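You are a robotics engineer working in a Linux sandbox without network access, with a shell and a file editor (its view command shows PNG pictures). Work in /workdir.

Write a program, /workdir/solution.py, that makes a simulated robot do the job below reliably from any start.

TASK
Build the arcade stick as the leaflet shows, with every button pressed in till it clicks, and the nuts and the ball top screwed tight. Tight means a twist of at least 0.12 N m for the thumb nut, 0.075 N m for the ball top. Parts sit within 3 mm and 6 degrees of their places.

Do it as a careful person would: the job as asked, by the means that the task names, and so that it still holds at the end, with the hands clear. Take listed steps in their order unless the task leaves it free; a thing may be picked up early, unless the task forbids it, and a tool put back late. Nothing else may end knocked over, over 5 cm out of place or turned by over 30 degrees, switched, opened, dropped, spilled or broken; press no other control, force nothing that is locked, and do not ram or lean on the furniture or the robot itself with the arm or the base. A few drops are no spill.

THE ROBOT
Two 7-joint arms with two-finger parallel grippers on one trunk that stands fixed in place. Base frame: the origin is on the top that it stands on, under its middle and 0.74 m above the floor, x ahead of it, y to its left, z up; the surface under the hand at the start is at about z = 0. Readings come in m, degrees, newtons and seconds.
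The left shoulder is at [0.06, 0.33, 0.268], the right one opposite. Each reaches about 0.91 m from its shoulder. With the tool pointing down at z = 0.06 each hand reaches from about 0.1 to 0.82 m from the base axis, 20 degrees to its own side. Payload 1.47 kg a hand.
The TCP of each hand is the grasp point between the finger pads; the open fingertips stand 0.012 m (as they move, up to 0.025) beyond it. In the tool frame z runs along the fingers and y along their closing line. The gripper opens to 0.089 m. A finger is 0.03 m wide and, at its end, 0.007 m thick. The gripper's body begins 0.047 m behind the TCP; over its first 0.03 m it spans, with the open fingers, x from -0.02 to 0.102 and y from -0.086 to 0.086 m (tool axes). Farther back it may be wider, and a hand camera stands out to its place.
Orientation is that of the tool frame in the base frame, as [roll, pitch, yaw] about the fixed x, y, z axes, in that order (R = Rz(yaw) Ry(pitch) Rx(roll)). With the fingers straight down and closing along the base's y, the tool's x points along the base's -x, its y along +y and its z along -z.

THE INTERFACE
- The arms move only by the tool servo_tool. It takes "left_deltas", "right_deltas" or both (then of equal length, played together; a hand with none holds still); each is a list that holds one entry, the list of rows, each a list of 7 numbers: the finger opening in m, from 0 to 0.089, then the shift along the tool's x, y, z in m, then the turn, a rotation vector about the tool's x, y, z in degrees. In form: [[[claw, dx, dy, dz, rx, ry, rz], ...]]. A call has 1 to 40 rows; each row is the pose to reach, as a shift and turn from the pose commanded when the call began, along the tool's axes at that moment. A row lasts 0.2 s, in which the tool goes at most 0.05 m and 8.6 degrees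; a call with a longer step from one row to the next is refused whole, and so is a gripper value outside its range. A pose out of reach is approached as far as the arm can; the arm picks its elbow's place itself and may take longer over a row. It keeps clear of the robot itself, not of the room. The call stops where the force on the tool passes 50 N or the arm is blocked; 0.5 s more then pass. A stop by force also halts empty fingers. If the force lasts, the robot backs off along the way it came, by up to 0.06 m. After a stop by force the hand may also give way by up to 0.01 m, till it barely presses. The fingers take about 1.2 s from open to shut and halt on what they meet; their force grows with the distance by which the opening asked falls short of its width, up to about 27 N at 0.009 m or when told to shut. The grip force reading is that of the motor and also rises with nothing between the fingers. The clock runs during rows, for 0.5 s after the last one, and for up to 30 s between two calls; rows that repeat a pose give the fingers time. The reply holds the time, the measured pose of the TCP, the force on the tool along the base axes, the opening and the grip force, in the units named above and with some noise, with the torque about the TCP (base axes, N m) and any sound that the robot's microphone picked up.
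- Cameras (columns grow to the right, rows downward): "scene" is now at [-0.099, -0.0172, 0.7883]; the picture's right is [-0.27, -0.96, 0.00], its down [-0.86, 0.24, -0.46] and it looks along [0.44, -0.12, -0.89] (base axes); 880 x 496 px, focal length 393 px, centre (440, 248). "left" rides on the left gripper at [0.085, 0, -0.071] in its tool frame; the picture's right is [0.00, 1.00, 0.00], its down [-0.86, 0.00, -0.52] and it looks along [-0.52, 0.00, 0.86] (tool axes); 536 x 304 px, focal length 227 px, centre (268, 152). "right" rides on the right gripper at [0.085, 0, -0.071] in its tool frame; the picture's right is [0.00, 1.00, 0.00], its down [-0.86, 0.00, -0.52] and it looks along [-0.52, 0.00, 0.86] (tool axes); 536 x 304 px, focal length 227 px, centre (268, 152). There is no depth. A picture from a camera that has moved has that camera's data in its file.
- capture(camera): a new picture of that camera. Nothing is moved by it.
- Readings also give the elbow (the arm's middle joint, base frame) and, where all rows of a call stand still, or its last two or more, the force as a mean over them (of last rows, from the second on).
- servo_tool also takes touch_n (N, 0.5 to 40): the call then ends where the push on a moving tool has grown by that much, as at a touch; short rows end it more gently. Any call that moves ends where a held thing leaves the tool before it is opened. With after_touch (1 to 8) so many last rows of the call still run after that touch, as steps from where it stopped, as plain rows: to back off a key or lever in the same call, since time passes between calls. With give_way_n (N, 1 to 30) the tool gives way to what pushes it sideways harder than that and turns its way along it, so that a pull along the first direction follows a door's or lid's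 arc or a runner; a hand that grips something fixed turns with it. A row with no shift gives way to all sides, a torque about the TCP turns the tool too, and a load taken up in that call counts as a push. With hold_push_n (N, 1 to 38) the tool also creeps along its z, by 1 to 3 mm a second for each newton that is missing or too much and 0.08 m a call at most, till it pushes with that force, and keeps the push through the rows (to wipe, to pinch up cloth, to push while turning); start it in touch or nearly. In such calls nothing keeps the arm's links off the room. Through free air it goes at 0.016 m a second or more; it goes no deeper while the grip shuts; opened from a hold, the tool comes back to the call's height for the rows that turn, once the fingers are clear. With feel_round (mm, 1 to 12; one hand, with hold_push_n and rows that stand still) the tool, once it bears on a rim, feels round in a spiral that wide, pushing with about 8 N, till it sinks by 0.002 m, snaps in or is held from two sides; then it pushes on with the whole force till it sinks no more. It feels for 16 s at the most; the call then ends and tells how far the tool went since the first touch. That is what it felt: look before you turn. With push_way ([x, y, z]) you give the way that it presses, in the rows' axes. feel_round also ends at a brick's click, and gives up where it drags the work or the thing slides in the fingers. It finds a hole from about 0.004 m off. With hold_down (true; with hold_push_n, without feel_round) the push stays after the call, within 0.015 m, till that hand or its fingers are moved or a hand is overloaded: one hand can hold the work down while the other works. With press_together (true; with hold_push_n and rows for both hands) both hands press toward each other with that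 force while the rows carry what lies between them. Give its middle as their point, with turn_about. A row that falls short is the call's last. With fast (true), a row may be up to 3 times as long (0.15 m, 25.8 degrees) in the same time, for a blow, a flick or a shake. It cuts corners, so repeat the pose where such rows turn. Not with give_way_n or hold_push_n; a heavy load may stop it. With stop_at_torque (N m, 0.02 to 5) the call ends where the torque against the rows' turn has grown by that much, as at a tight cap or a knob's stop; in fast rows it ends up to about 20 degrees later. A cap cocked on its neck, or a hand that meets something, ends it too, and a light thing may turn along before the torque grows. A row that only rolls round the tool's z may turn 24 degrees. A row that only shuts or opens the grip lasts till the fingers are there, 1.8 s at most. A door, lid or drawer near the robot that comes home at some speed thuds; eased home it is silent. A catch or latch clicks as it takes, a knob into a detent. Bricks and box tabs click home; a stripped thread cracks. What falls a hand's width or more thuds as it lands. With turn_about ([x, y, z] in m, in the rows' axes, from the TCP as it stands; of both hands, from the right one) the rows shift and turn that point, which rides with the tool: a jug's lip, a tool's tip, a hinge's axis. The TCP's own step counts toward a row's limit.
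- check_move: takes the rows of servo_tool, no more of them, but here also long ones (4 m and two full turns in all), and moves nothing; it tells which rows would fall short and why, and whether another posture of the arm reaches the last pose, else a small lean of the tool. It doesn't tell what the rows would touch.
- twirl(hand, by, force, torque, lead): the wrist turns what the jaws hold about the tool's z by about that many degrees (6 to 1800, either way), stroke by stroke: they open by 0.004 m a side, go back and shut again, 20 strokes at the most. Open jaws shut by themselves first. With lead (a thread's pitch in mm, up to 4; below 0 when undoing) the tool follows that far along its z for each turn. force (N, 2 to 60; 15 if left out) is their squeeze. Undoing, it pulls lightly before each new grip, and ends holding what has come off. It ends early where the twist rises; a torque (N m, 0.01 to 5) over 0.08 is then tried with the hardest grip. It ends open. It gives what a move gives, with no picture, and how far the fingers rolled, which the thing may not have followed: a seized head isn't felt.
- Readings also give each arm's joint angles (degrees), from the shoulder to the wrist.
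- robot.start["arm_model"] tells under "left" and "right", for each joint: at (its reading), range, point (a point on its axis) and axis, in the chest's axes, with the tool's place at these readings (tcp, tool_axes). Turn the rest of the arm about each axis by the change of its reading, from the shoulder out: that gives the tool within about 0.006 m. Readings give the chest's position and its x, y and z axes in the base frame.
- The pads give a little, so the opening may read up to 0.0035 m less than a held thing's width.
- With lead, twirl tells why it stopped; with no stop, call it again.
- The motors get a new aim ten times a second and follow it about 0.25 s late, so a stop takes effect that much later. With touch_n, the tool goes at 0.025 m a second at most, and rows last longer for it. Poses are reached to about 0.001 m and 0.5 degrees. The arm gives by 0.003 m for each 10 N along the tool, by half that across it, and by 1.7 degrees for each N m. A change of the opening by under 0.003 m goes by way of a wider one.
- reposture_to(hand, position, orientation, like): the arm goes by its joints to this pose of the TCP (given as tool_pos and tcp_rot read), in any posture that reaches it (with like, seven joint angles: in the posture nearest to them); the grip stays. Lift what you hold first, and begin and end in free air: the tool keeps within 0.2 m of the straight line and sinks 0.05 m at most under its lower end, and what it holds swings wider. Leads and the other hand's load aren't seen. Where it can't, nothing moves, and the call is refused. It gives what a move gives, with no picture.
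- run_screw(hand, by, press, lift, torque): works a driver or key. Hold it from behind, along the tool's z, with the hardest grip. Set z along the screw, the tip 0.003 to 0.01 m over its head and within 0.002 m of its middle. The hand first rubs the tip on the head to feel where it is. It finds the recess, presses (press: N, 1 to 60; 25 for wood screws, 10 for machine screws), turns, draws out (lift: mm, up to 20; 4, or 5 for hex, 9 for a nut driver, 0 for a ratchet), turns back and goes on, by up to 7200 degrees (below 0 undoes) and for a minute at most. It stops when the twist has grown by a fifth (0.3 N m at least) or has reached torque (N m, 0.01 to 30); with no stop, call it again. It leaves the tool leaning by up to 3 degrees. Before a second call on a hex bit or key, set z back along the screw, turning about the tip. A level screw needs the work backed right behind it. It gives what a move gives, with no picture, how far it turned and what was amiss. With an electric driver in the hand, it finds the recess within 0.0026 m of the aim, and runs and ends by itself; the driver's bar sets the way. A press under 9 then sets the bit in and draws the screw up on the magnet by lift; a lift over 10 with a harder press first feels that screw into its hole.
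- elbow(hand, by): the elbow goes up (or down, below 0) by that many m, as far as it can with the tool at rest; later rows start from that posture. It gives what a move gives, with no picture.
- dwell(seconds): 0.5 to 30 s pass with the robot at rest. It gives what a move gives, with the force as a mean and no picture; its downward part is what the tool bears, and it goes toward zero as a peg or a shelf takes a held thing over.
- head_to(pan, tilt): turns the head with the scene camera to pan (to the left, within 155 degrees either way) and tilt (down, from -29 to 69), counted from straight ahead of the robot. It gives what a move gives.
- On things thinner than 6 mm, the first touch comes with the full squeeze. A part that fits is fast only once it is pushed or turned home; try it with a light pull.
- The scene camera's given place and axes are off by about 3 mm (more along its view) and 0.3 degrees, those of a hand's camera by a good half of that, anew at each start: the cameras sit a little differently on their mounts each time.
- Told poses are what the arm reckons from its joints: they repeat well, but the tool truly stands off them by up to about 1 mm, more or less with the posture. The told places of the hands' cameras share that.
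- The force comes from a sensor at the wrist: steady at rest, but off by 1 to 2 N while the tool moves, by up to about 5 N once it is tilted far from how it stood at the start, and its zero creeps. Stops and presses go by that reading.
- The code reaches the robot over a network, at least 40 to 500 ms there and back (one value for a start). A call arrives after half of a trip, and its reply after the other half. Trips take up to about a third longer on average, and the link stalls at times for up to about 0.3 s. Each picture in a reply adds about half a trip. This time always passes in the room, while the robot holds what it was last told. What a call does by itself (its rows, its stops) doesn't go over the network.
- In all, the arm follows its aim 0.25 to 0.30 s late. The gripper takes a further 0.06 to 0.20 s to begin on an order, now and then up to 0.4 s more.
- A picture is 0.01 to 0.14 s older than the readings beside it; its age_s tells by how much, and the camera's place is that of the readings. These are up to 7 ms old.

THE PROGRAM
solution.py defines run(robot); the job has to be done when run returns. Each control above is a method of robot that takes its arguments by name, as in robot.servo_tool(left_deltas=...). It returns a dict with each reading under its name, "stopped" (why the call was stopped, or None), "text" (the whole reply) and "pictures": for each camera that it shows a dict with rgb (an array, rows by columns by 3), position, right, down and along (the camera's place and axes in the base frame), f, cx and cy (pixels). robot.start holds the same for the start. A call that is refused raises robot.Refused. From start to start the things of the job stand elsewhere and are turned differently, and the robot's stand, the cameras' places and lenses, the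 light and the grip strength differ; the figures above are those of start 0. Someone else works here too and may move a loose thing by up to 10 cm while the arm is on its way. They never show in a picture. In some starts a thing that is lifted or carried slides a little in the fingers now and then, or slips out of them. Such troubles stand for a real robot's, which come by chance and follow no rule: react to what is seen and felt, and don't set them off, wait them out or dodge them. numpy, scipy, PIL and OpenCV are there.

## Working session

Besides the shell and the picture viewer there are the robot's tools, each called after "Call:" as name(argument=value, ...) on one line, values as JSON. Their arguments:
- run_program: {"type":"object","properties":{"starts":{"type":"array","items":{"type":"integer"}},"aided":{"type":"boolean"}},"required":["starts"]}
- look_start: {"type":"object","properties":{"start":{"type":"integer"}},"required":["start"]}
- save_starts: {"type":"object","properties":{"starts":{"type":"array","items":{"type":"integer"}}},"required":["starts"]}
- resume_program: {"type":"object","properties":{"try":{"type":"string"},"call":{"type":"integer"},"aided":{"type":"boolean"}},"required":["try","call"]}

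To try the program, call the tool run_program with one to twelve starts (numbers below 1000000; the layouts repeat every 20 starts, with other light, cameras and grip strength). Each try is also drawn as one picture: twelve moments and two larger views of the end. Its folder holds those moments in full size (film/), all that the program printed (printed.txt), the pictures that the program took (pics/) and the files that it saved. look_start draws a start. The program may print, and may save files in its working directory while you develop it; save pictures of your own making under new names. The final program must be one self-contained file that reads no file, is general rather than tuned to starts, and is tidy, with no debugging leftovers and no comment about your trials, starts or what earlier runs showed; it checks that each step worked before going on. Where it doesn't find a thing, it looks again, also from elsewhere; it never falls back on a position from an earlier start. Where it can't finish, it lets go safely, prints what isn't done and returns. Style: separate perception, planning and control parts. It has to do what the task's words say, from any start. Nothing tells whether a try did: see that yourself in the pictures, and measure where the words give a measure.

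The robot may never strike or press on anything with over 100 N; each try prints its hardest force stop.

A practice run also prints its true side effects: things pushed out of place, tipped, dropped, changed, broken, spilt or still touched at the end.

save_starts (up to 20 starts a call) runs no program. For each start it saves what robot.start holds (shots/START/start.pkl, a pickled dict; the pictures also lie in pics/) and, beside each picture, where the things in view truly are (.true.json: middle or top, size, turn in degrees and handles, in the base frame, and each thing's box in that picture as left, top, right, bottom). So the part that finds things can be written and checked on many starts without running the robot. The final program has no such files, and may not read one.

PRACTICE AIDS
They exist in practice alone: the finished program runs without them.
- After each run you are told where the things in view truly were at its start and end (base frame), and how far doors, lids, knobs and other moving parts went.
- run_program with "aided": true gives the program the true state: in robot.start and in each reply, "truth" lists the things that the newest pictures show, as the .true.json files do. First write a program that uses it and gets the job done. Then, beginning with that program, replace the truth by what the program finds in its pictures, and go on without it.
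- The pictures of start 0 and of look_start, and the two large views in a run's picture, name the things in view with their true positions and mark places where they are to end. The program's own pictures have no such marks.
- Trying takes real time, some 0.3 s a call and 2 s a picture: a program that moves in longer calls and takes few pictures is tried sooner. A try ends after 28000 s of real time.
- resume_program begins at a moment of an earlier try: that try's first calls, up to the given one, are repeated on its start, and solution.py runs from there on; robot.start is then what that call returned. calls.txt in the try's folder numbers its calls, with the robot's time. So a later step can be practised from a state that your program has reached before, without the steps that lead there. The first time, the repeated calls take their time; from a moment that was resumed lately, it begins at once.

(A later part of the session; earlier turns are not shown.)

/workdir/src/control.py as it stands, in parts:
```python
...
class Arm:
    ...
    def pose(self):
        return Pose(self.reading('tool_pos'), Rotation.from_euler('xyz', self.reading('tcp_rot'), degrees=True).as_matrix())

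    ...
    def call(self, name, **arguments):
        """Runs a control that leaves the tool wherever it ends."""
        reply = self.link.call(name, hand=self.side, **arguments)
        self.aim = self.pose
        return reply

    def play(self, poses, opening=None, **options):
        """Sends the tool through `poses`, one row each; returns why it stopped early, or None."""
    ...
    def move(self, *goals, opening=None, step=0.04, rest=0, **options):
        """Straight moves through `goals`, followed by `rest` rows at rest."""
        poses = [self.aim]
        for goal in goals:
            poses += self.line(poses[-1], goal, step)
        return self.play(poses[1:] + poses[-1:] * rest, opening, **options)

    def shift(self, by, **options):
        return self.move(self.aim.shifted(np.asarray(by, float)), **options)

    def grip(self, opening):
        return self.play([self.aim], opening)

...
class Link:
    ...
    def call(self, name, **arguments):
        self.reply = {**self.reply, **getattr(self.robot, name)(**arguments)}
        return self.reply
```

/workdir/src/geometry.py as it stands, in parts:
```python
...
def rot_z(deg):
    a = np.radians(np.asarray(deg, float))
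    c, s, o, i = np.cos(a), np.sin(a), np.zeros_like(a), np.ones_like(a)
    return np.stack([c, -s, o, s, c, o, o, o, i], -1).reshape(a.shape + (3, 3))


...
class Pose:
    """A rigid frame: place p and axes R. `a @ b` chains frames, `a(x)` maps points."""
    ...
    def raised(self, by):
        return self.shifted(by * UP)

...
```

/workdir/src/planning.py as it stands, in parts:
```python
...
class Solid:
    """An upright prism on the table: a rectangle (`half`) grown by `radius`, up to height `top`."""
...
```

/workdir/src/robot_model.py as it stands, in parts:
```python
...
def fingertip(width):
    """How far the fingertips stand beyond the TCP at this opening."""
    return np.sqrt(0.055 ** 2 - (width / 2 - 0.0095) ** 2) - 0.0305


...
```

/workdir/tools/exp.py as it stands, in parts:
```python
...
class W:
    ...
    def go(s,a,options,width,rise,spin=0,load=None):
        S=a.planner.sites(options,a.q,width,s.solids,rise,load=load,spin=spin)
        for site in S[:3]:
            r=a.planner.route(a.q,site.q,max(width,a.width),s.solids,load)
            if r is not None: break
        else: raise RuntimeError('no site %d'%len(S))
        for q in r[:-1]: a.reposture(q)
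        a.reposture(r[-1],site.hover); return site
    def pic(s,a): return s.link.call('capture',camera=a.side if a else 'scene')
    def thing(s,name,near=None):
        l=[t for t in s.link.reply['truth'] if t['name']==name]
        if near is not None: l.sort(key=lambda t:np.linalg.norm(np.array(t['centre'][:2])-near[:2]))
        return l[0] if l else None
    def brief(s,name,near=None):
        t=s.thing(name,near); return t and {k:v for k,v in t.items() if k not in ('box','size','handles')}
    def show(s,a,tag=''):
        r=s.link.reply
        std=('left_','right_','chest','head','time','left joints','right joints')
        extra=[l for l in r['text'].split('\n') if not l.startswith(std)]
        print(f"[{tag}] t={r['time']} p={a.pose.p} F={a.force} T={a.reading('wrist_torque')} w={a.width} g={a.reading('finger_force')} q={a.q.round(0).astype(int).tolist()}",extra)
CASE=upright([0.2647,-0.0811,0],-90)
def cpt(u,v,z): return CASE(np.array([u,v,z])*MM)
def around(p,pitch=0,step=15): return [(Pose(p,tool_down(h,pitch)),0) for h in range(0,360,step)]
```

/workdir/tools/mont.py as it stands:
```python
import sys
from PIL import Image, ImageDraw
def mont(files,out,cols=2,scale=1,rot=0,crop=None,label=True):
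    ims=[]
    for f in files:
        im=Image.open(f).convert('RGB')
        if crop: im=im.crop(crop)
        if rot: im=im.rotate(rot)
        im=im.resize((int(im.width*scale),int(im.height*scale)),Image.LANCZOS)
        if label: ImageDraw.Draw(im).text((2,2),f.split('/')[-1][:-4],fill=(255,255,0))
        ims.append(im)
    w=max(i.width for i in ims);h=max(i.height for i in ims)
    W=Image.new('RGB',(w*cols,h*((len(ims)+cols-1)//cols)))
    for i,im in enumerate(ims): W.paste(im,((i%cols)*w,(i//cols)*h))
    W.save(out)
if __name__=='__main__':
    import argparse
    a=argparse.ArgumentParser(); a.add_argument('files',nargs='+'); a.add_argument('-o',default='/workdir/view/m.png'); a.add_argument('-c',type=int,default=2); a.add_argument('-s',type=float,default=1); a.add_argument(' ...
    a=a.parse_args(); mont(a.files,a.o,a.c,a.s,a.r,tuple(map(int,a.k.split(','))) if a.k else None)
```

View /workdir/view/m.png

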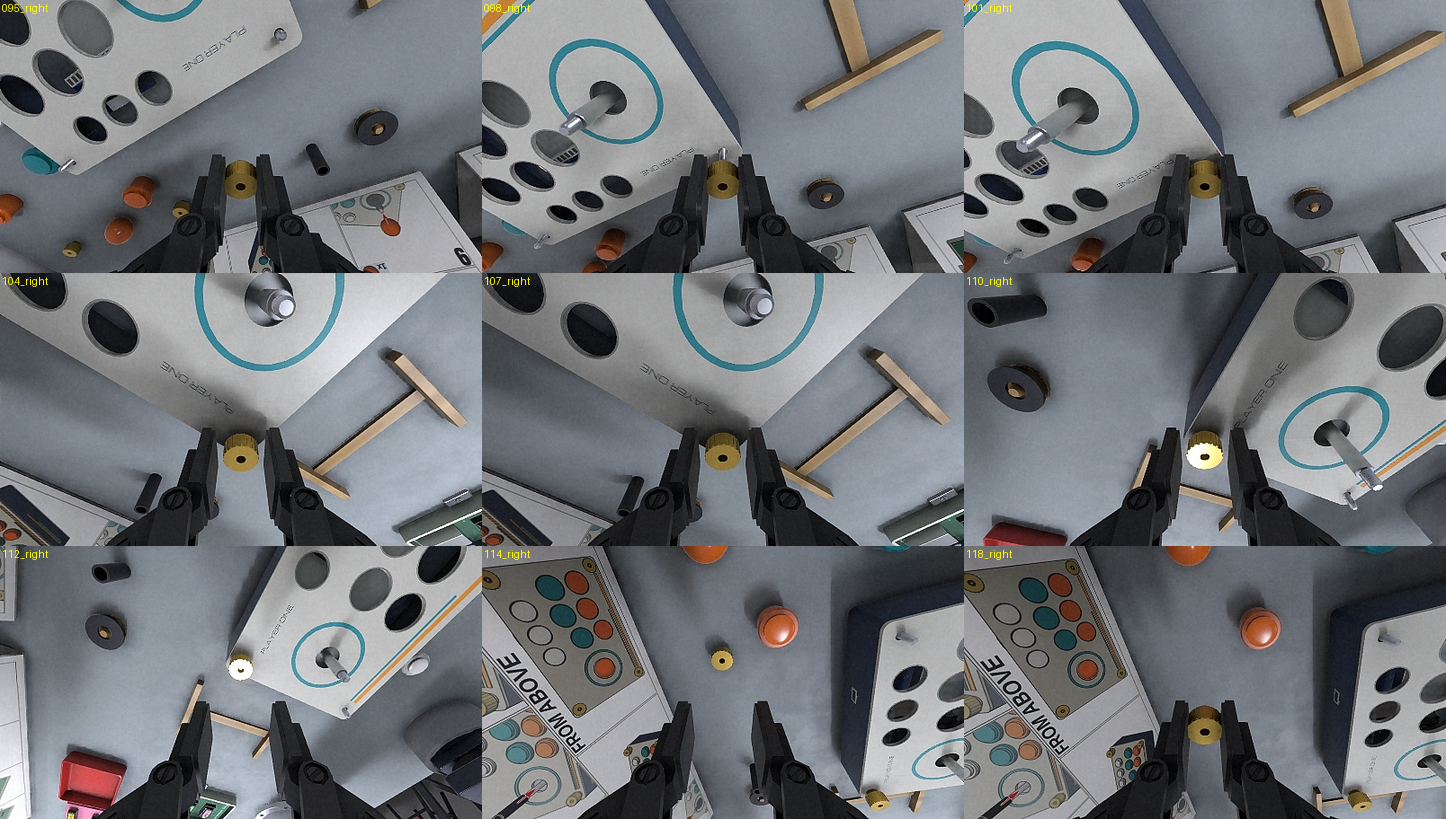

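```bash
cd /workdir && cat > solution.py <<'EOF'
import sys; sys.path.insert(0,'/workdir/tools')
from exp import *
def roll(A,deg,dz=0,step=24,**kw):
    n=int(np.ceil(abs(deg)/step)); a=A.aim
    return [a@Pose([0,0,dz*k/n],rot_z(deg*k/n)) for k in range(1,n+1)]
def run(robot):
    w=W(robot,-0.49); A=w.A; A.opening=0.036
    w.solids=[Solid(CASE.p,0.048,0,(0.11,0.075),-90),Solid(cpt(-58,-6,0),0.092,0.005)]
    for xy,stud,off in (((0.072,-0.153),(98,-63),[0.0015,0.0015,0.001]),):
        s=w.go(A,around([*xy,0.004+fingertip(0.02)]),0.036,0.09); w.pic(A)
        A.move(s.work,opening=0.036,step=0.03); A.grip(0.005); w.show(A,'grip'); A.shift([0,0,0.09]); w.pic(A)
        s=w.go(A,around(cpt(*stud,51+4)+UP*fingertip(0.02)+off),0.03,0.06,spin=80); w.show(A,'hover')
        A.move(s.work.raised(0.018),step=0.02,rest=1); w.pic(A); print(w.brief('thumb nut',s.work.p))
        A.move(s.work,step=0.004,touch_n=3); w.show(A,'touch'); w.pic(A); print(w.brief('thumb nut',s.work.p))
        A.play([A.aim]*2,hold_push_n=8,feel_round=4); w.show(A,'feel'); w.pic(A); print(w.brief('thumb nut',s.work.p))
        first=True
        for k in range(18):
            back=roll(A,-80 if first else -160); first=False
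            A.play([A.aim]+back,0.028); A.grip(0.015)
            st=A.play(roll(A,160,0.0008*160/360),stop_at_torque=0.06); w.show(A,'stroke')
            if st: break
        w.pic(A); print(w.brief('thumb nut',s.work.p))
        for tq in (0.16,0.16,0.25,0.35,0.5):
            A.play([A.aim]+roll(A,-30),0.028)
            r=A.call('twirl',by=60,force=15,torque=tq,lead=0.8); w.show(A,'twirl %s'%tq); A.opening=0.028; w.pic(A); print(w.brief('thumb nut',s.work.p))
        A.shift([0,0,0.07],opening=0.036); w.pic(A)
EOF
```

```text
(no output)
```

Call:
resume_program(try="013_start0", call=106, aided=true)

```text
start 0: the program ran to its end; ended at 625 s after 75 calls; force stops 0; side effects: none; picture: runs/014_start0/film.png
truly, at the start (base frame, m): encoder board middle [0.477, 0.232, 0.006], turned 29.0 degrees; lever unit middle [0.443, -0.051, 0.042], turned 17.0 degrees; control panel middle [0.283, 0.132, 0.014], turned 3.0 degrees; shaft sleeve middle [0.459, 0.006, 0.019], turned 106.0 degrees; dust washer middle [0.46, 0.071, 0.011], turned 83.0 degrees; thumb nut middle [0.379, -0.039, 0.008], turned -54.0 degrees; thumb nut middle [0.072, -0.153, 0.008], turned 117.0 degrees; thumb nut middle [0.458, -0.175, 0.008], turned -7.0 degrees; thumb nut middle [0.447, -0.38, 0.008], turned 82.0 degrees; orange button middle [0.283, -0.449, 0.014], turned -98.0 degrees; orange button middle [0.405, -0.195, 0.014], turned -50.0 degrees; orange button middle [0.339, -0.371, 0.014], turned 128.0 degrees; teal button middle [0.317, -0.244, 0.014], turned -13.0 degrees; teal button middle [0.117, -0.216, 0.014], turned -159.0 degrees; teal button middle [0.218, -0.304, 0.014], turned 118.0 degrees; white button middle [0.149, -0.055, 0.014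], turned 134.0 degrees
truly, at the end (base frame, m): encoder board middle [0.294, -0.119, 0.019], turned -91.0 degrees; lever unit middle [0.258, -0.022, 0.05], turned 0.0 degrees; control panel middle [0.265, -0.08, 0.05], turned -90.0 degrees; shaft sleeve middle [0.459, 0.006, 0.019], turned 106.0 degrees; dust washer middle [0.46, 0.071, 0.011], turned 83.0 degrees; thumb nut middle [0.328, 0.018, 0.059], turned -86.0 degrees; thumb nut middle [0.201, -0.178, 0.059], turned 50.0 degrees; thumb nut middle [0.327, -0.178, 0.059], turned -96.0 degrees; thumb nut middle [0.447, -0.38, 0.008], turned 82.0 degrees; orange button middle [0.283, -0.449, 0.014], turned -98.0 degrees; orange button middle [0.405, -0.195, 0.014], turned -50.0 degrees; orange button middle [0.339, -0.371, 0.014], turned 128.0 degrees; teal button middle [0.317, -0.244, 0.014], turned -13.0 degrees; teal button middle [0.117, -0.216, 0.014], turned -159.0 degrees; teal button middle [0.218, -0.304, 0.014], turned 118.0 degrees; white button middle [0.149, -0.055, 0.014], turned 134.0 degrees
[126, 66, -106, 161, -113, -72, 76] ['stops so far: 2']
[stroke] t=532.0 p=[ 0.2014 -0.1771  0.0783] F=[ 1.9  2.5 -0.2] T=[-0.03  0.07  0.01] w=0.0201 g=10.9 q=[126, 66, -106, 161, -113, -72, 76] ['stops so far: 2']
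[stroke] t=539.5 p=[ 0.2013 -0.1771  0.0785] F=[ 0.5  3.1 -0.4] T=[0.03 0.03 0.01] w=0.0183 g=8.2 q=[127, 64, -106, 161, -113, -71, 76] ['stops so far: 2']
[stroke] t=546.3 p=[ 0.2011 -0.1783  0.078 ] F=[ 0.3 -0.2 -0.5] T=[-0.02  0.09 -0.07] w=0.0183 g=7.7 q=[127, 64, -106, 161, -114, -70, 73] ['stops so far: 2', 'stopped in row 7 (right hand): the torque grew by the amount asked; the commanded pose is now the measured one']
{'name': 'thumb nut', 'centre': [0.201, -0.178, 0.059], 'yaw': 96.0, 'tilt': 0, 'foot_top_z': [0.051, 0.067]}
[twirl 0.16] t=566.9 p=[ 0.2015 -0.1784  0.0779] F=[ 0.3  0.2 -0.8] T=[-0.03  0.04  0.  ] w=0.0295 g=0.3 q=[131, 49, -108, 159, -122, -57, 14] ['stops so far: 2', 'fingers rolled: 11.0', 'strokes: 2', 'stopped: the twist at the wrist rose to the torque asked for']
{'name': 'thumb nut', 'centre': [0.201, -0.178, 0.059], 'yaw': 73.0, 'tilt': 0, 'foot_top_z': [0.051, 0.067]}
[twirl 0.16] t=582.0 p=[ 0.2011 -0.1777  0.0771] F=[ 0.4  0.4 -0.6] T=[-0.04  0.06 -0.01] w=0.0295 g=0.1 q=[134, 44, -108, 158, -125, -53, -4] ['stops so far: 2', 'fingers rolled: 30.0', 'strokes: 2', 'stopped: the twist at the wrist rose to the torque asked for']
{'name': 'thumb nut', 'centre': [0.201, -0.178, 0.059], 'yaw': 67.0, 'tilt': 0, 'foot_top_z': [0.051, 0.067]}
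[twirl 0.25] t=596.4 p=[ 0.2019 -0.1779  0.0766] F=[ 0.2  0.1 -0.3] T=[0.   0.03 0.  ] w=0.0295 g=0.1 q=[135, 41, -108, 158, -127, -51, -16] ['stops so far: 2', 'fingers rolled: 11.0', 'strokes: 2', 'stopped: the twist at the wrist rose to the torque asked for']
{'name': 'thumb nut', 'centre': [0.201, -0.178, 0.059], 'yaw': 64.0, 'tilt': 0, 'foot_top_z': [0.051, 0.067]}
[twirl 0.35] t=614.1 p=[ 0.2011 -0.178   0.0764] F=[ 0.3  0.4 -0.5] T=[-0.05  0.05 -0.01] w=0.0295 g=0.0 q=[132, 48, -107, 159, -122, -56, -14] ['stops so far: 2', 'fingers rolled: 60.0', 'strokes: 2']
{'name': 'thumb nut', 'centre': [0.201, -0.178, 0.059], 'yaw': 59.0, 'tilt': 0, 'foot_top_z': [0.051, 0.067]}
[twirl 0.5] t=623.5 p=[ 0.2009 -0.1778  0.0763] F=[ 0.1  0.3 -0.8] T=[-0.03  0.    0.  ] w=0.0295 g=0.0 q=[130, 54, -106, 160, -118, -62, 11] ['stops so far: 2', 'fingers rolled: 60.0', 'strokes: 1']
{'name': 'thumb nut', 'centre': [0.201, -0.178, 0.059], 'yaw': 50.0, 'tilt': 0, 'foot_top_z': [0.051, 0.067]}
```

```bash
cd /workdir && head -24 runs/014_start0/printed.txt | cut -c1-330
```

```text
[grip] t=444.8 p=[ 0.0719 -0.1533  0.0284] F=[ 0.3 -0.1 -0.8] T=[0.01 0.06 0.  ] w=0.0201 g=26.8 q=[165, 58, -98, 169, -104, -60, 12] ['stops so far: 2']
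[hover] t=448.0 p=[ 0.2035 -0.1778  0.1401] F=[ 0.  -0.2 -1.4] T=[ 0.04  0.01 -0.01] w=0.0201 g=27.2 q=[144, 40, -121, 151, -140, -60, 22] ['stops so far: 2']
{'name': 'thumb nut', 'centre': [0.203, -0.177, 0.078], 'yaw': 101.0, 'tilt': 0, 'foot_top_z': [0.07, 0.086]}
[touch] t=451.1 p=[ 0.2035 -0.1776  0.0912] F=[ 0.  -0.1 -0.1] T=[0.01 0.02 0.  ] w=0.0201 g=26.8 q=[139, 36, -112, 155, -135, -50, 19] ['stops so far: 2', "stopped in row 4 (right hand): the force on the tool changed by as much as was asked; the commanded pose now lies on the row's line, as far along as the tool got"]
{'name': 'thumb nut', 'centre': [0.204, -0.177, 0.071], 'yaw': 101.0, 'tilt': 0, 'foot_top_z': [0.063, 0.079]}
[feel] t=456.3 p=[ 0.2011 -0.178   0.0839] F=[ 0.3  0.3 -0.3] T=[ 0.03 -0.02  0.  ] w=0.0201 g=26.8 q=[139, 36, -111, 156, -134, -48, 19] ['the right tool went since the first touch: [-0.0022, -0.0005, -0.0071]', 'stops so far: 2', 'stopped in row 2 (right hand): it sank and bears again, or is held from two sides; the commanded 
{'name': 'thumb nut', 'centre': [0.202, -0.178, 0.064], 'yaw': 101.0, 'tilt': 0, 'foot_top_z': [0.056, 0.072]}
[stroke] t=462.1 p=[ 0.2019 -0.1778  0.0843] F=[0.2 2.3 2.1] T=[0.02 0.06 0.01] w=0.0183 g=8.4 q=[127, 64, -108, 161, -115, -71, 77] ['stops so far: 2']
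[stroke] t=468.2 p=[ 0.2018 -0.1779  0.0829] F=[ 0.5 -0.2 -0.1] T=[-0.06  0.07  0.01] w=0.0201 g=10.6 q=[127, 65, -107, 160, -114, -71, 77] ['stops so far: 2']
[stroke] t=474.8 p=[ 0.2015 -0.1775  0.0825] F=[ 0.8  2.5 -0.5] T=[ 0.09  0.04 -0.02] w=0.0183 g=7.6 q=[127, 65, -107, 161, -114, -71, 76] ['stops so far: 2']
[stroke] t=480.9 p=[ 0.2013 -0.1779  0.0821] F=[ 0.7 -0.7 -0.4] T=[0.05 0.04 0.02] w=0.0201 g=10.4 q=[127, 65, -107, 161, -114, -72, 76] ['stops so far: 2']
[stroke] t=488.0 p=[ 0.2013 -0.1772  0.0818] F=[ 4.1  2.1 -0.2] T=[-0.02  0.01  0.02] w=0.0183 g=8.1 q=[127, 66, -107, 161, -113, -72, 76] ['stops so far: 2']
[stroke] t=495.2 p=[ 0.2013 -0.1775  0.081 ] F=[ 2.7  2.3 -0.6] T=[0.05 0.01 0.  ] w=0.0201 g=10.4 q=[127, 65, -107, 161, -114, -71, 77] ['stops so far: 2']
[stroke] t=501.0 p=[ 0.2011 -0.1778  0.0806] F=[ 2.   2.5 -0.3] T=[0.03 0.11 0.02] w=0.0183 g=8.5 q=[127, 66, -107, 161, -114, -72, 76] ['stops so far: 2']
[stroke] t=507.2 p=[ 0.201  -0.1778  0.0809] F=[ 1.1  3.2 -0.4] T=[ 0.01  0.07 -0.01] w=0.0201 g=11.2 q=[127, 66, -107, 161, -113, -72, 76] ['stops so far: 2']
[stroke] t=513.6 p=[ 0.2011 -0.1778  0.0798] F=[ 0.8  2.7 -0.6] T=[-0.03 -0.05  0.01] w=0.0183 g=7.3 q=[127, 64, -107, 161, -114, -71, 76] ['stops so far: 2']
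[stroke] t=519.6 p=[ 0.2013 -0.1772  0.0791] F=[-0.1  3.  -0.5] T=[0.04 0.02 0.01] w=0.0201 g=10.9 q=[127, 65, -106, 161, -113, -71, 76] ['stops so far: 2']
[stroke] t=526.0 p=[ 0.2012 -0.1773  0.0792] F=[ 1.4  2.8 -0.3] T=[ 0.03  0.04 -0.02] w=0.0183 g=8.1 q=[126, 66, -106, 161, -113, -72, 76] ['stops so far: 2']
[stroke] t=532.0 p=[ 0.2014 -0.1771  0.0783] F=[ 1.9  2.5 -0.2] T=[-0.03  0.07  0.01] w=0.0201 g=10.9 q=[126, 66, -106, 161, -113, -72, 76] ['stops so far: 2']
[stroke] t=539.5 p=[ 0.2013 -0.1771  0.0785] F=[ 0.5  3.1 -0.4] T=[0.03 0.03 0.01] w=0.0183 g=8.2 q=[127, 64, -106, 161, -113, -71, 76] ['stops so far: 2']
[stroke] t=546.3 p=[ 0.2011 -0.1783  0.078 ] F=[ 0.3 -0.2 -0.5] T=[-0.02  0.09 -0.07] w=0.0183 g=7.7 q=[127, 64, -106, 161, -114, -70, 73] ['stops so far: 2', 'stopped in row 7 (right hand): the torque grew by the amount asked; the commanded pose is now the measured one']
{'name': 'thumb nut', 'centre': [0.201, -0.178, 0.059], 'yaw': 96.0, 'tilt': 0, 'foot_top_z': [0.051, 0.067]}
[twirl 0.16] t=566.9 p=[ 0.2015 -0.1784  0.0779] F=[ 0.3  0.2 -0.8] T=[-0.03  0.04  0.  ] w=0.0295 g=0.3 q=[131, 49, -108, 159, -122, -57, 14] ['stops so far: 2', 'fingers rolled: 11.0', 'strokes: 2', 'stopped: the twist at the wrist rose to the torque asked for']
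{'name': 'thumb nut', 'centre': [0.201, -0.178, 0.059], 'yaw': 73.0, 'tilt': 0, 'foot_top_z': [0.051, 0.067]}
```

```bash
cd /workdir
cat > solution.py <<'EOF'
import sys; sys.path.insert(0,'/workdir/tools')
from exp import *
def run(robot):
    w=W(robot,-0.49); A=w.A; A.opening=0.036
    w.solids=[Solid(CASE.p,0.048,0,(0.11,0.075),-90),Solid(cpt(-58,-6,0),0.092,0.005)]
    for name,xy,hole,d,off in (('teal button',(0.317,-0.244),(2,2),0.033,[0,0,0]),('teal button',(0.218,-0.304),(40,10),0.033,[0.0015,0.001,0]),('white button',(0.259,-0.235),(25,50),0.027,[0,0.0005,0])):
        s=w.go(A,around([*xy,0.017+fingertip(d)]),d+0.014,0.08); w.pic(A)
        A.move(s.work,opening=d+0.014,step=0.03); A.grip(d-0.012); w.show(A,'grip'); A.shift([0,0,0.08]); w.pic(A)
        s=w.go(A,around(cpt(*hole,51+9)+UP*fingertip(d)+off),d+0.006,0.06)
        A.move(s.work.raised(0.014),step=0.02,rest=1); w.pic(A); print(w.brief(name,s.work.p))
        A.move(s.work,step=0.004,touch_n=3); w.show(A,'touch'); w.pic(A); print(w.brief(name,s.work.p))
        if A.pose.p[2]>s.work.p[2]+0.003:
            A.play([A.aim]*2,hold_push_n=8,feel_round=4); w.show(A,'feel'); w.pic(A); print(w.brief(name,s.work.p))
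        A.grip(d+0.006); A.shift([0,0,0.02]); A.grip(0.006);  w.pic(A); print(w.brief(name,s.work.p))
        for f in (5,12,20,30):
            A.move(s.work.raised(-0.008),step=0.004,touch_n=f); w.show(A,'press %d'%f); w.pic(A); print(w.brief(name,s.work.p))
            if 'click' in w.link.reply['text']: break
        A.move(s.hover); w.pic(A); print(w.brief(name,s.work.p))
EOF
```

```text
(no output)
```

Call:
resume_program(try="014_start0", call=181, aided=true)

```text
start 0: the program ran to its end; ended at 696 s after 77 calls; force stops 1, the hardest at 50 N; side effects: none; picture: runs/015_start0/film.png
truly, at the start (base frame, m): encoder board middle [0.477, 0.232, 0.006], turned 29.0 degrees; lever unit middle [0.443, -0.051, 0.042], turned 17.0 degrees; control panel middle [0.283, 0.132, 0.014], turned 3.0 degrees; shaft sleeve middle [0.459, 0.006, 0.019], turned 106.0 degrees; dust washer middle [0.46, 0.071, 0.011], turned 83.0 degrees; thumb nut middle [0.379, -0.039, 0.008], turned -54.0 degrees; thumb nut middle [0.072, -0.153, 0.008], turned 117.0 degrees; thumb nut middle [0.458, -0.175, 0.008], turned -7.0 degrees; thumb nut middle [0.447, -0.38, 0.008], turned 82.0 degrees; orange button middle [0.283, -0.449, 0.014], turned -98.0 degrees; orange button middle [0.405, -0.195, 0.014], turned -50.0 degrees; orange button middle [0.339, -0.371, 0.014], turned 128.0 degrees; teal button middle [0.317, -0.244, 0.014], turned -13.0 degrees; teal button middle [0.117, -0.216, 0.014], turned -159.0 degrees; teal button middle [0.218, -0.304, 0.014], turned 118.0 degrees; white button middle [0.149, -0.055, 0.014], turned 134.0 degrees
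truly, at the end (base frame, m): encoder board middle [0.294, -0.119, 0.019], turned -91.0 degrees; lever unit middle [0.258, -0.022, 0.05], turned 0.0 degrees; control panel middle [0.265, -0.08, 0.05], turned -90.0 degrees; shaft sleeve middle [0.459, 0.006, 0.019], turned 106.0 degrees; dust washer middle [0.46, 0.071, 0.011], turned 83.0 degrees; thumb nut middle [0.328, 0.018, 0.059], turned -86.0 degrees; thumb nut middle [0.201, -0.178, 0.059], turned 50.0 degrees; thumb nut middle [0.327, -0.178, 0.059], turned -96.0 degrees; thumb nut middle [0.447, -0.38, 0.008], turned 82.0 degrees; orange button middle [0.283, -0.449, 0.014], turned -98.0 degrees; orange button middle [0.405, -0.195, 0.014], turned -50.0 degrees; orange button middle [0.339, -0.371, 0.014], turned 128.0 degrees; teal button middle [0.267, -0.082, 0.045], turned 19.0 degrees; teal button middle [0.117, -0.216, 0.014], turned -159.0 degrees; teal button middle [0.275, -0.12, 0.045], turned 178.0 degrees; white button middle [0.149, -0.055, 0.014], turned 134.0 degrees
es on the row's line, as far along as the tool got"]
{'name': 'teal button', 'centre': [0.275, -0.12, 0.045], 'yaw': 178.0, 'tilt': 0, 'foot_top_z': [0.03, 0.059]}
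[press 30] t=672.7 p=[ 0.2764 -0.1199  0.0835] F=[-2.  -3.6 22.1] T=[-0.11  0.08  0.13] w=0.0047 g=1.8 q=[108, 28, -79, 135, -140, -47, 31] ['stops so far: 2']
{'name': 'teal button', 'centre': [0.275, -0.12, 0.045], 'yaw': 178.0, 'tilt': 0, 'foot_top_z': [0.03, 0.059]}
{'name': 'teal button', 'centre': [0.275, -0.12, 0.045], 'yaw': 178.0, 'tilt': 0, 'foot_top_z': [0.03, 0.059]}
[grip] t=678.8 p=[ 0.2604 -0.235   0.0543] F=[ 1.  -0.8  3.4] T=[-0.01  0.04  0.01] w=0.0149 g=0.1 q=[105, 34, -98, 155, -128, -44, 38] ['stops so far: 3, the hardest at 50 N']
{'name': 'white button', 'centre': [0.149, -0.055, 0.014], 'yaw': 134.0, 'tilt': 0, 'foot_top_z': [0.0, 0.029]}
[touch] t=685.2 p=[ 0.3148 -0.1062  0.084 ] F=[ 0.   0.1 -0.9] T=[-0.01  0.01  0.  ] w=0.0149 g=0.1 q=[92, 28, -64, 125, -146, -47, 36] ['stops so far: 3, the hardest at 50 N']
{'name': 'white button', 'centre': [0.149, -0.055, 0.014], 'yaw': 134.0, 'tilt': 0, 'foot_top_z': [0.0, 0.029]}
{'name': 'white button', 'centre': [0.149, -0.055, 0.014], 'yaw': 134.0, 'tilt': 0, 'foot_top_z': [0.0, 0.029]}
[press 5] t=691.6 p=[ 0.3147 -0.1058  0.076 ] F=[0.  0.1 0. ] T=[-0.01  0.    0.  ] w=0.0053 g=0.0 q=[91, 28, -62, 126, -145, -46, 36] ['stops so far: 3, the hardest at 50 N']
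{'name': 'white button', 'centre': [0.149, -0.055, 0.014], 'yaw': 134.0, 'tilt': 0, 'foot_top_z': [0.0, 0.029]}
[press 12] t=692.7 p=[ 0.3147 -0.1057  0.0762] F=[ 0.1  0.  -0.3] T=[ 0.01  0.02 -0.01] w=0.0053 g=0.1 q=[91, 28, -62, 126, -145, -46, 36] ['stops so far: 3, the hardest at 50 N']
{'name': 'white button', 'centre': [0.149, -0.055, 0.014], 'yaw': 134.0, 'tilt': 0, 'foot_top_z': [0.0, 0.029]}
[press 20] t=693.8 p=[ 0.3147 -0.1057  0.0762] F=[ 0.   0.1 -0.2] T=[0. 0. 0.] w=0.0053 g=0.0 q=[91, 28, -62, 126, -145, -46, 36] ['stops so far: 3, the hardest at 50 N']
{'name': 'white button', 'centre': [0.149, -0.055, 0.014], 'yaw': 134.0, 'tilt': 0, 'foot_top_z': [0.0, 0.029]}
[press 30] t=694.8 p=[ 0.3147 -0.1057  0.0762] F=[ 0.1 -0.1 -0.3] T=[0.03 0.03 0.  ] w=0.0053 g=0.1 q=[91, 28, -62, 126, -145, -46, 36] ['stops so far: 3, the hardest at 50 N']
{'name': 'white button', 'centre': [0.149, -0.055, 0.014], 'yaw': 134.0, 'tilt': 0, 'foot_top_z': [0.0, 0.029]}
{'name': 'white button', 'centre': [0.149, -0.055, 0.014], 'yaw': 134.0, 'tilt': 0, 'foot_top_z': [0.0, 0.029]}
```

```bash
cd /workdir && head -32 runs/015_start0/printed.txt | sed 's/ q=\[[^]]*\]//; s/stops so far: 2//; s/; the commanded.*//' | cut -c1-250;  python3 tools/mont.py $(ls runs/015_start0/pics/*_right.png | sed -n '2,5p;8,9p') $(ls runs/015_start0/pics/*_right.png | tail -12 | head -3) -c 3 -s 0.9
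```

```text
[grip] t=630.0 p=[ 0.3174 -0.2439  0.041 ] F=[ 0.1  0.2 -0.4] T=[-0.01  0.03  0.  ] w=0.0325 g=26.5 ['']
{'name': 'teal button', 'centre': [0.267, -0.083, 0.072], 'yaw': 17.0, 'tilt': 0, 'foot_top_z': [0.057, 0.086]}
[touch] t=636.2 p=[ 0.2671 -0.0831  0.0841] F=[ 0.3  0.8 -0.5] T=[-0.05  0.04  0.  ] w=0.0325 g=27.3 ['']
{'name': 'teal button', 'centre': [0.267, -0.083, 0.058], 'yaw': 17.0, 'tilt': 0, 'foot_top_z': [0.043, 0.072]}
{'name': 'teal button', 'centre': [0.267, -0.082, 0.046], 'yaw': 19.0, 'tilt': 0, 'foot_top_z': [0.031, 0.06]}
[press 5] t=642.2 p=[ 0.2669 -0.0829  0.0838] F=[-0.2 -0.3  0.5] T=[0.07 0.01 0.  ] w=0.0068 g=0.1 ['heard: snap', '', "stopped in row 8 (right hand): the force on the tool changed by as much as was asked
{'name': 'teal button', 'centre': [0.267, -0.082, 0.045], 'yaw': 19.0, 'tilt': 0, 'foot_top_z': [0.03, 0.059]}
[press 12] t=643.6 p=[ 0.267  -0.0829  0.0838] F=[-0.1  0.1  0.1] T=[-0.04  0.02 -0.01] w=0.0065 g=0.1 ['', "stopped in row 2 (right hand): the force on the tool changed by as much as was asked
{'name': 'teal button', 'centre': [0.267, -0.082, 0.045], 'yaw': 19.0, 'tilt': 0, 'foot_top_z': [0.03, 0.059]}
[press 20] t=645.2 p=[ 0.2671 -0.0829  0.0838] F=[ 0.3 -0.4  0.3] T=[0.07 0.08 0.  ] w=0.0068 g=0.0 ['', "stopped in row 2 (right hand): the force on the tool changed by as much as was asked
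{'name': 'teal button', 'centre': [0.267, -0.082, 0.045], 'yaw': 19.0, 'tilt': 0, 'foot_top_z': [0.03, 0.059]}
[press 30] t=646.5 p=[ 0.2671 -0.0831  0.0837] F=[-1.7 -2.5 21.3] T=[-0.14  0.02  0.01] w=0.0068 g=0.1 ['']
{'name': 'teal button', 'centre': [0.267, -0.082, 0.045], 'yaw': 19.0, 'tilt': 0, 'foot_top_z': [0.03, 0.059]}
{'name': 'teal button', 'centre': [0.267, -0.082, 0.045], 'yaw': 19.0, 'tilt': 0, 'foot_top_z': [0.03, 0.059]}
[grip] t=653.0 p=[ 0.2182 -0.3035  0.0412] F=[ 0.1 -0.1 -0.3] T=[0.04 0.04 0.  ] w=0.0329 g=27.1 ['']
{'name': 'teal button', 'centre': [0.277, -0.121, 0.071], 'yaw': 178.0, 'tilt': 0, 'foot_top_z': [0.057, 0.086]}
[touch] t=659.3 p=[ 0.2758 -0.1203  0.0907] F=[-1.   0.  -0.4] T=[-0.02  0.13 -0.01] w=0.0329 g=26.4 ['', "stopped in row 4 (right hand): the force on the tool changed by as much as was asked
{'name': 'teal button', 'centre': [0.276, -0.121, 0.064], 'yaw': 178.0, 'tilt': 0, 'foot_top_z': [0.049, 0.079]}
[feel] t=662.6 p=[ 0.2738 -0.121   0.0814] F=[ 0.3 -0.3 -0.6] T=[0.02 0.04 0.  ] w=0.0329 g=27.0 ['the right tool went since the first touch: [-0.0015, -0.0007, -0.0088]', '', 'stopped in row 2 (right hand): it sank and bears again, or is held from t
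{'name': 'teal button', 'centre': [0.275, -0.121, 0.055], 'yaw': 178.0, 'tilt': 2, 'foot_top_z': [0.04, 0.07]}
{'name': 'teal button', 'centre': [0.275, -0.12, 0.046], 'yaw': 178.0, 'tilt': 0, 'foot_top_z': [0.031, 0.06]}
[press 5] t=668.4 p=[ 0.276  -0.1201  0.0836] F=[0.4 0.3 0.6] T=[0.   0.03 0.  ] w=0.0047 g=0.0 ['heard: snap', '', "stopped in row 7 (right hand): the force on the tool changed by as much as was asked
{'name': 'teal button', 'centre': [0.275, -0.12, 0.045], 'yaw': 178.0, 'tilt': 0, 'foot_top_z': [0.03, 0.059]}
[press 12] t=669.8 p=[ 0.2762 -0.1201  0.0837] F=[-0.3 -0.1  0.3] T=[ 0.01 -0.05 -0.01] w=0.0047 g=0.1 ['', "stopped in row 2 (right hand): the force on the tool changed by as much as was asked
{'name': 'teal button', 'centre': [0.275, -0.12, 0.045], 'yaw': 178.0, 'tilt': 0, 'foot_top_z': [0.03, 0.059]}
[press 20] t=671.4 p=[ 0.2763 -0.12    0.0837] F=[0.1 0.  0.2] T=[0.   0.01 0.  ] w=0.0047 g=0.1 ['', "stopped in row 2 (right hand): the force on the tool changed by as much as was asked
{'name': 'teal button', 'centre': [0.275, -0.12, 0.045], 'yaw': 178.0, 'tilt': 0, 'foot_top_z': [0.03, 0.059]}
[press 30] t=672.7 p=[ 0.2764 -0.1199  0.0835] F=[-2.  -3.6 22.1] T=[-0.11  0.08  0.13] w=0.0047 g=1.8 ['']
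{'name': 'teal button', 'centre': [0.275, -0.12, 0.045], 'yaw': 178.0, 'tilt': 0, 'foot_top_z': [0.03, 0.059]}
{'name': 'teal button', 'centre': [0.275, -0.12, 0.045], 'yaw': 178.0, 'tilt': 0, 'foot_top_z': [0.03, 0.059]}
[grip] t=678.8 p=[ 0.2604 -0.235   0.0543] F=[ 1.  -0.8  3.4] T=[-0.01  0.04  0.01] w=0.0149 g=0.1 ['stops so far: 3, the hardest at 50 N']
{'name': 'white button', 'centre': [0.149, -0.055, 0.014], 'yaw': 134.0, 'tilt': 0, 'foot_top_z': [0.0, 0.029]}
```

View /workdir/view/m.png

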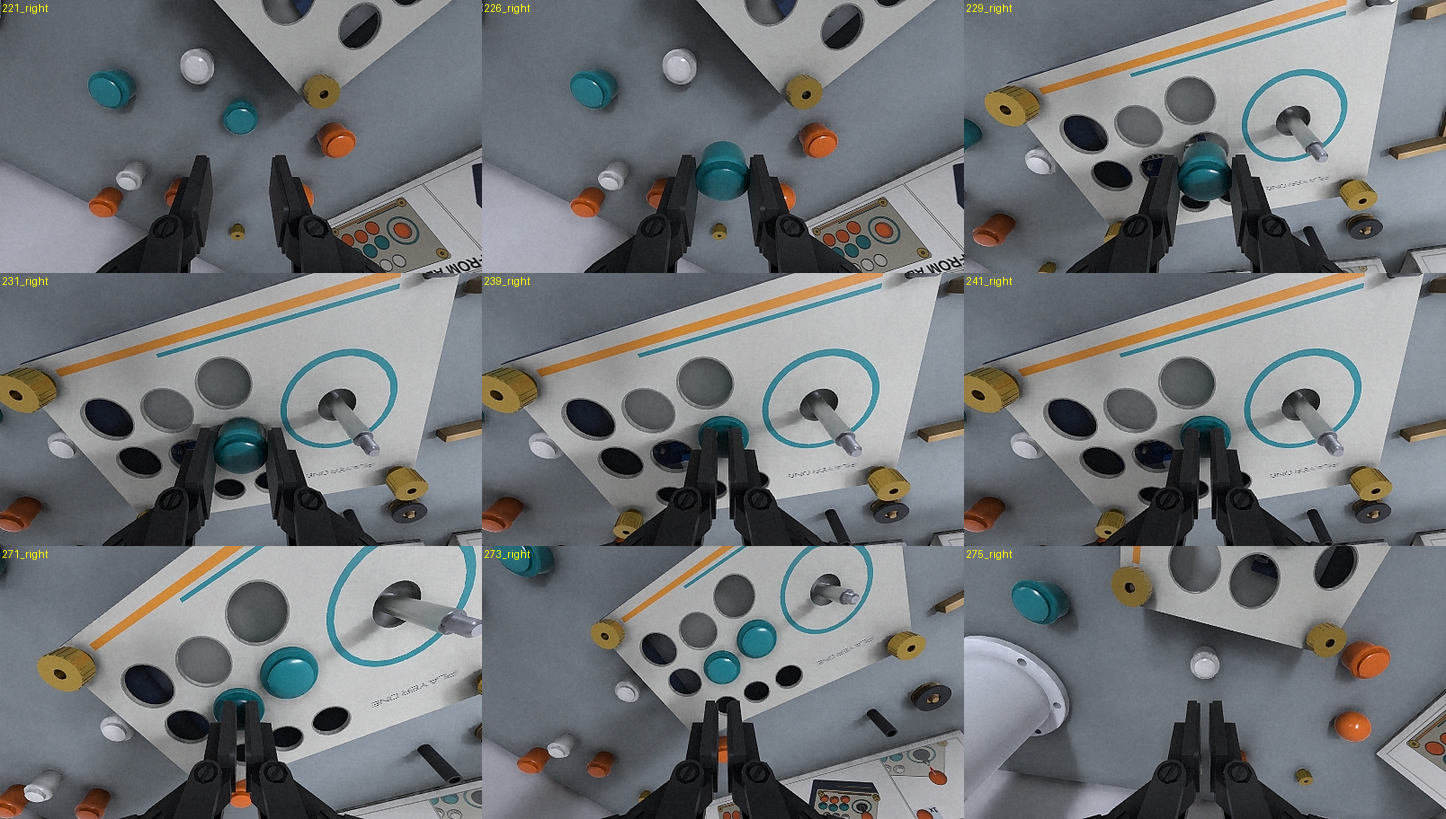

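```bash
cd /workdir
grep -n "" runs/015_start0/calls.txt | sed -n '228,240p' | tr '\n' ';'
cat > solution.py <<'EOF'
import sys; sys.path.insert(0,'/workdir/tools')
from exp import *
def roll(A,deg,dz=0,step=24,**kw):
    n=int(np.ceil(abs(deg)/step)); a=A.aim
    return [a@Pose([0,0,dz*k/n],rot_z(deg*k/n)) for k in range(1,n+1)]
def run(robot):
    w=W(robot,-0.49); A=w.A; A.opening=0.006
    w.solids=[Solid(CASE.p,0.048,0,(0.11,0.075),-90)]
    w.pic(A); lever=np.array([0.2585,-0.0225,0])
    for name,xy,tipz,d,zin,zseat in (('shaft sleeve',(0.459,0.006),0.022,0.014,0.091,0.043),('dust washer',(0.46,0.071),0.008,0.038,0.081,0.054),('ball top',None,0.005,0.035,0.091,0.081)):
        if xy is None:
            s=w.go(A,around([0.445,-0.265,0.04]),0.05,0.08); w.pic(A); t=w.thing(name); print(t); xy=t['centre'][:2]
        foot=0.01 if name=='dust washer' else 0
        s=w.go(A,around([*xy,tipz+fingertip(d)]),d+0.014,0.1); A.grip(d+0.014); w.pic(A); print(w.brief(name))
        A.move(s.work,step=0.03); A.grip(max(d-0.012,0)); w.show(A,'grip'); A.shift([0,0,0.11]); w.pic(A)
        up=tipz-foot+fingertip(d)
        s=w.go(A,around(lever+UP*(zseat+up)),d+0.006,0.08,spin=80 if name=='ball top' else 0)
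        A.move(s.work.raised(0.097-zseat),step=0.02,rest=1); w.pic(A); print(w.brief(name),w.brief('lever unit'))
        A.move(s.work.raised(-0.001),step=0.004,touch_n=3); w.show(A,'touch'); w.pic(A); print(w.brief(name))
        if A.pose.p[2]>s.work.p[2]+0.0085:
            A.play([A.aim]*2,hold_push_n=8,feel_round=4); w.show(A,'feel'); w.pic(A); print(w.brief(name))
        if name=='ball top':
            first=True
            for k in range(22):
                back=roll(A,-80 if first else -160); first=False
                A.play([A.aim]+back,d+0.008); A.grip(d-0.004)
                st=A.play(roll(A,160,0.001*160/360),stop_at_torque=0.06); w.show(A,'stroke')
                if k%4==0: w.pic(A); print(w.brief(name))
                if st: break
            for tq in (0.12,0.2):
                A.play([A.aim]+roll(A,-30),d+0.008)
                r=A.call('twirl',by=60,force=15,torque=tq,lead=1); w.show(A,'twirl %s'%tq); A.opening=d+0.008; w.pic(A); print(w.brief(name))
        A.grip(d+0.008); A.move(s.hover); w.pic(A); print(w.brief(name))
EOF
```

```text
228:228 671.4 s servo_tool;229:229 671.5 s capture;230:230 672.7 s servo_tool;231:231 672.8 s capture;232:232 673.9 s servo_tool;233:233 674.1 s capture;234:234 675.8 s reposture_to;235:235 675.9 s capture;236:236 677.4 s servo_tool;237:237 678.8 s servo_tool;238:238 679.9 s servo_tool;239:239 680.0 s capture;240:240 682.1 s reposture_to;
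```

Call:
resume_program(try="015_start0", call=233, aided=true)

```text
start 0: the program crashed; ended at 716 s after 34 calls; force stops 0; side effects: none; picture: runs/016_start0/film.png
truly, at the start (base frame, m): encoder board middle [0.477, 0.232, 0.006], turned 29.0 degrees; lever unit middle [0.443, -0.051, 0.042], turned 17.0 degrees; control panel middle [0.283, 0.132, 0.014], turned 3.0 degrees; shaft sleeve middle [0.459, 0.006, 0.019], turned 106.0 degrees; dust washer middle [0.46, 0.071, 0.011], turned 83.0 degrees; thumb nut middle [0.379, -0.039, 0.008], turned -54.0 degrees; thumb nut middle [0.072, -0.153, 0.008], turned 117.0 degrees; thumb nut middle [0.458, -0.175, 0.008], turned -7.0 degrees; thumb nut middle [0.447, -0.38, 0.008], turned 82.0 degrees; orange button middle [0.283, -0.449, 0.014], turned -98.0 degrees; orange button middle [0.405, -0.195, 0.014], turned -50.0 degrees; orange button middle [0.339, -0.371, 0.014], turned 128.0 degrees; teal button middle [0.317, -0.244, 0.014], turned -13.0 degrees; teal button middle [0.117, -0.216, 0.014], turned -159.0 degrees; teal button middle [0.218, -0.304, 0.014], turned 118.0 degrees; white button middle [0.149, -0.055, 0.014], turned 134.0 degrees
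truly, at the end (base frame, m): encoder board middle [0.294, -0.119, 0.019], turned -91.0 degrees; lever unit middle [0.259, -0.022, 0.05], turned 0.0 degrees; control panel middle [0.265, -0.08, 0.05], turned -90.0 degrees; shaft sleeve middle [0.259, -0.022, 0.061], turned 107.0 degrees; dust washer middle [0.259, -0.022, 0.052], turned 83.0 degrees; thumb nut middle [0.328, 0.018, 0.059], turned -86.0 degrees; thumb nut middle [0.201, -0.178, 0.059], turned 50.0 degrees; thumb nut middle [0.327, -0.178, 0.059], turned -96.0 degrees; thumb nut middle [0.447, -0.38, 0.008], turned 82.0 degrees; orange button middle [0.283, -0.449, 0.014], turned -98.0 degrees; orange button middle [0.405, -0.195, 0.014], turned -50.0 degrees; orange button middle [0.339, -0.371, 0.014], turned 128.0 degrees; teal button middle [0.267, -0.082, 0.045], turned 19.0 degrees; teal button middle [0.117, -0.216, 0.014], turned -159.0 degrees; teal button middle [0.275, -0.12, 0.045], turned 178.0 degrees; white button middle [0.149, -0.055, 0.014], turned 134.0 degrees
{'name': 'shaft sleeve', 'centre': [0.459, 0.006, 0.019], 'yaw': 106.0, 'tilt': 0, 'foot_top_z': [0.0, 0.038]}
[grip] t=681.7 p=[0.4589 0.0057 0.0463] F=[ 0.2  0.3 -0.3] T=[-0.02  0.04  0.  ] w=0.0136 g=27.0 q=[54, 55, -29, 70, -153, -61, 38] ['stops so far: 2']
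{'name': 'shaft sleeve', 'centre': [0.259, -0.022, 0.116], 'yaw': 107.0, 'tilt': 0, 'foot_top_z': [0.097, 0.135]} {'name': 'lever unit', 'centre': [0.258, -0.022, 0.05], 'yaw': 0.0, 'tilt': 0, 'foot_top_z': [0.008, 0.091]}
[touch] t=690.7 p=[ 0.2586 -0.0227  0.0889] F=[-0.3  0.3  0.2] T=[-0.02 -0.05  0.  ] w=0.0136 g=26.7 q=[101, 29, -56, 119, -148, -49, 40] ['stops so far: 2', "stopped in row 14 (right hand): the force on the tool changed by as much as was asked; the commanded pose now lies on the row's line, as far along as the tool got"]
{'name': 'shaft sleeve', 'centre': [0.259, -0.023, 0.061], 'yaw': 107.0, 'tilt': 0, 'foot_top_z': [0.042, 0.08]}
{'name': 'shaft sleeve', 'centre': [0.259, -0.023, 0.061], 'yaw': 107.0, 'tilt': 0, 'foot_top_z': [0.042, 0.08]}
{'name': 'dust washer', 'centre': [0.46, 0.071, 0.011], 'yaw': 83.0, 'tilt': 0, 'foot_top_z': [0.01, 0.013]}
[grip] t=702.9 p=[0.4604 0.0707 0.0316] F=[-0.1  0.3 -0.4] T=[-0.03 -0.01  0.  ] w=0.0375 g=27.3 q=[25, 36, 22, 104, -19, 44, 28] ['stops so far: 2']
{'name': 'dust washer', 'centre': [0.259, -0.022, 0.098], 'yaw': 83.0, 'tilt': 0, 'foot_top_z': [0.097, 0.1]} {'name': 'lever unit', 'centre': [0.259, -0.022, 0.05], 'yaw': 0.0, 'tilt': 0, 'foot_top_z': [0.008, 0.091]}
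[touch] t=710.9 p=[ 0.259  -0.0225  0.075 ] F=[ 0.   0.8 -0.1] T=[-0.07 -0.03  0.  ] w=0.0375 g=26.7 q=[63, -3, -6, 150, -1, 34, 28] ['stops so far: 2']
{'name': 'dust washer', 'centre': [0.259, -0.022, 0.055], 'yaw': 83.0, 'tilt': 0, 'foot_top_z': [0.053, 0.056]}
{'name': 'dust washer', 'centre': [0.259, -0.022, 0.052], 'yaw': 83.0, 'tilt': 0, 'foot_top_z': [0.051, 0.054]}
None
Traceback (most recent call last):
  File "solution.py", line 12, in run
    s=w.go(A,around([0.445,-0.265,0.04]),0.05,0.08); w.pic(A); t=w.thing(name); print(t); xy=t['centre'][:2]
                                                                                             ~^^^^^^^^^^
TypeError: 'NoneType' object is not subscriptable
```

```bash
cd /workdir && python3 tools/mont.py $(ls runs/016_start0/pics/*_right.png | sed -n '3,5p;7,13p' | tail -9) -c 3 -s 0.9; tail -2 runs/016_start0/calls.txt; ls runs/016_start0/pics/*_right.png | tail -1
```

```text
266 716.1 s reposture_to
267 716.2 s capture
runs/016_start0/pics/309_right.png
```

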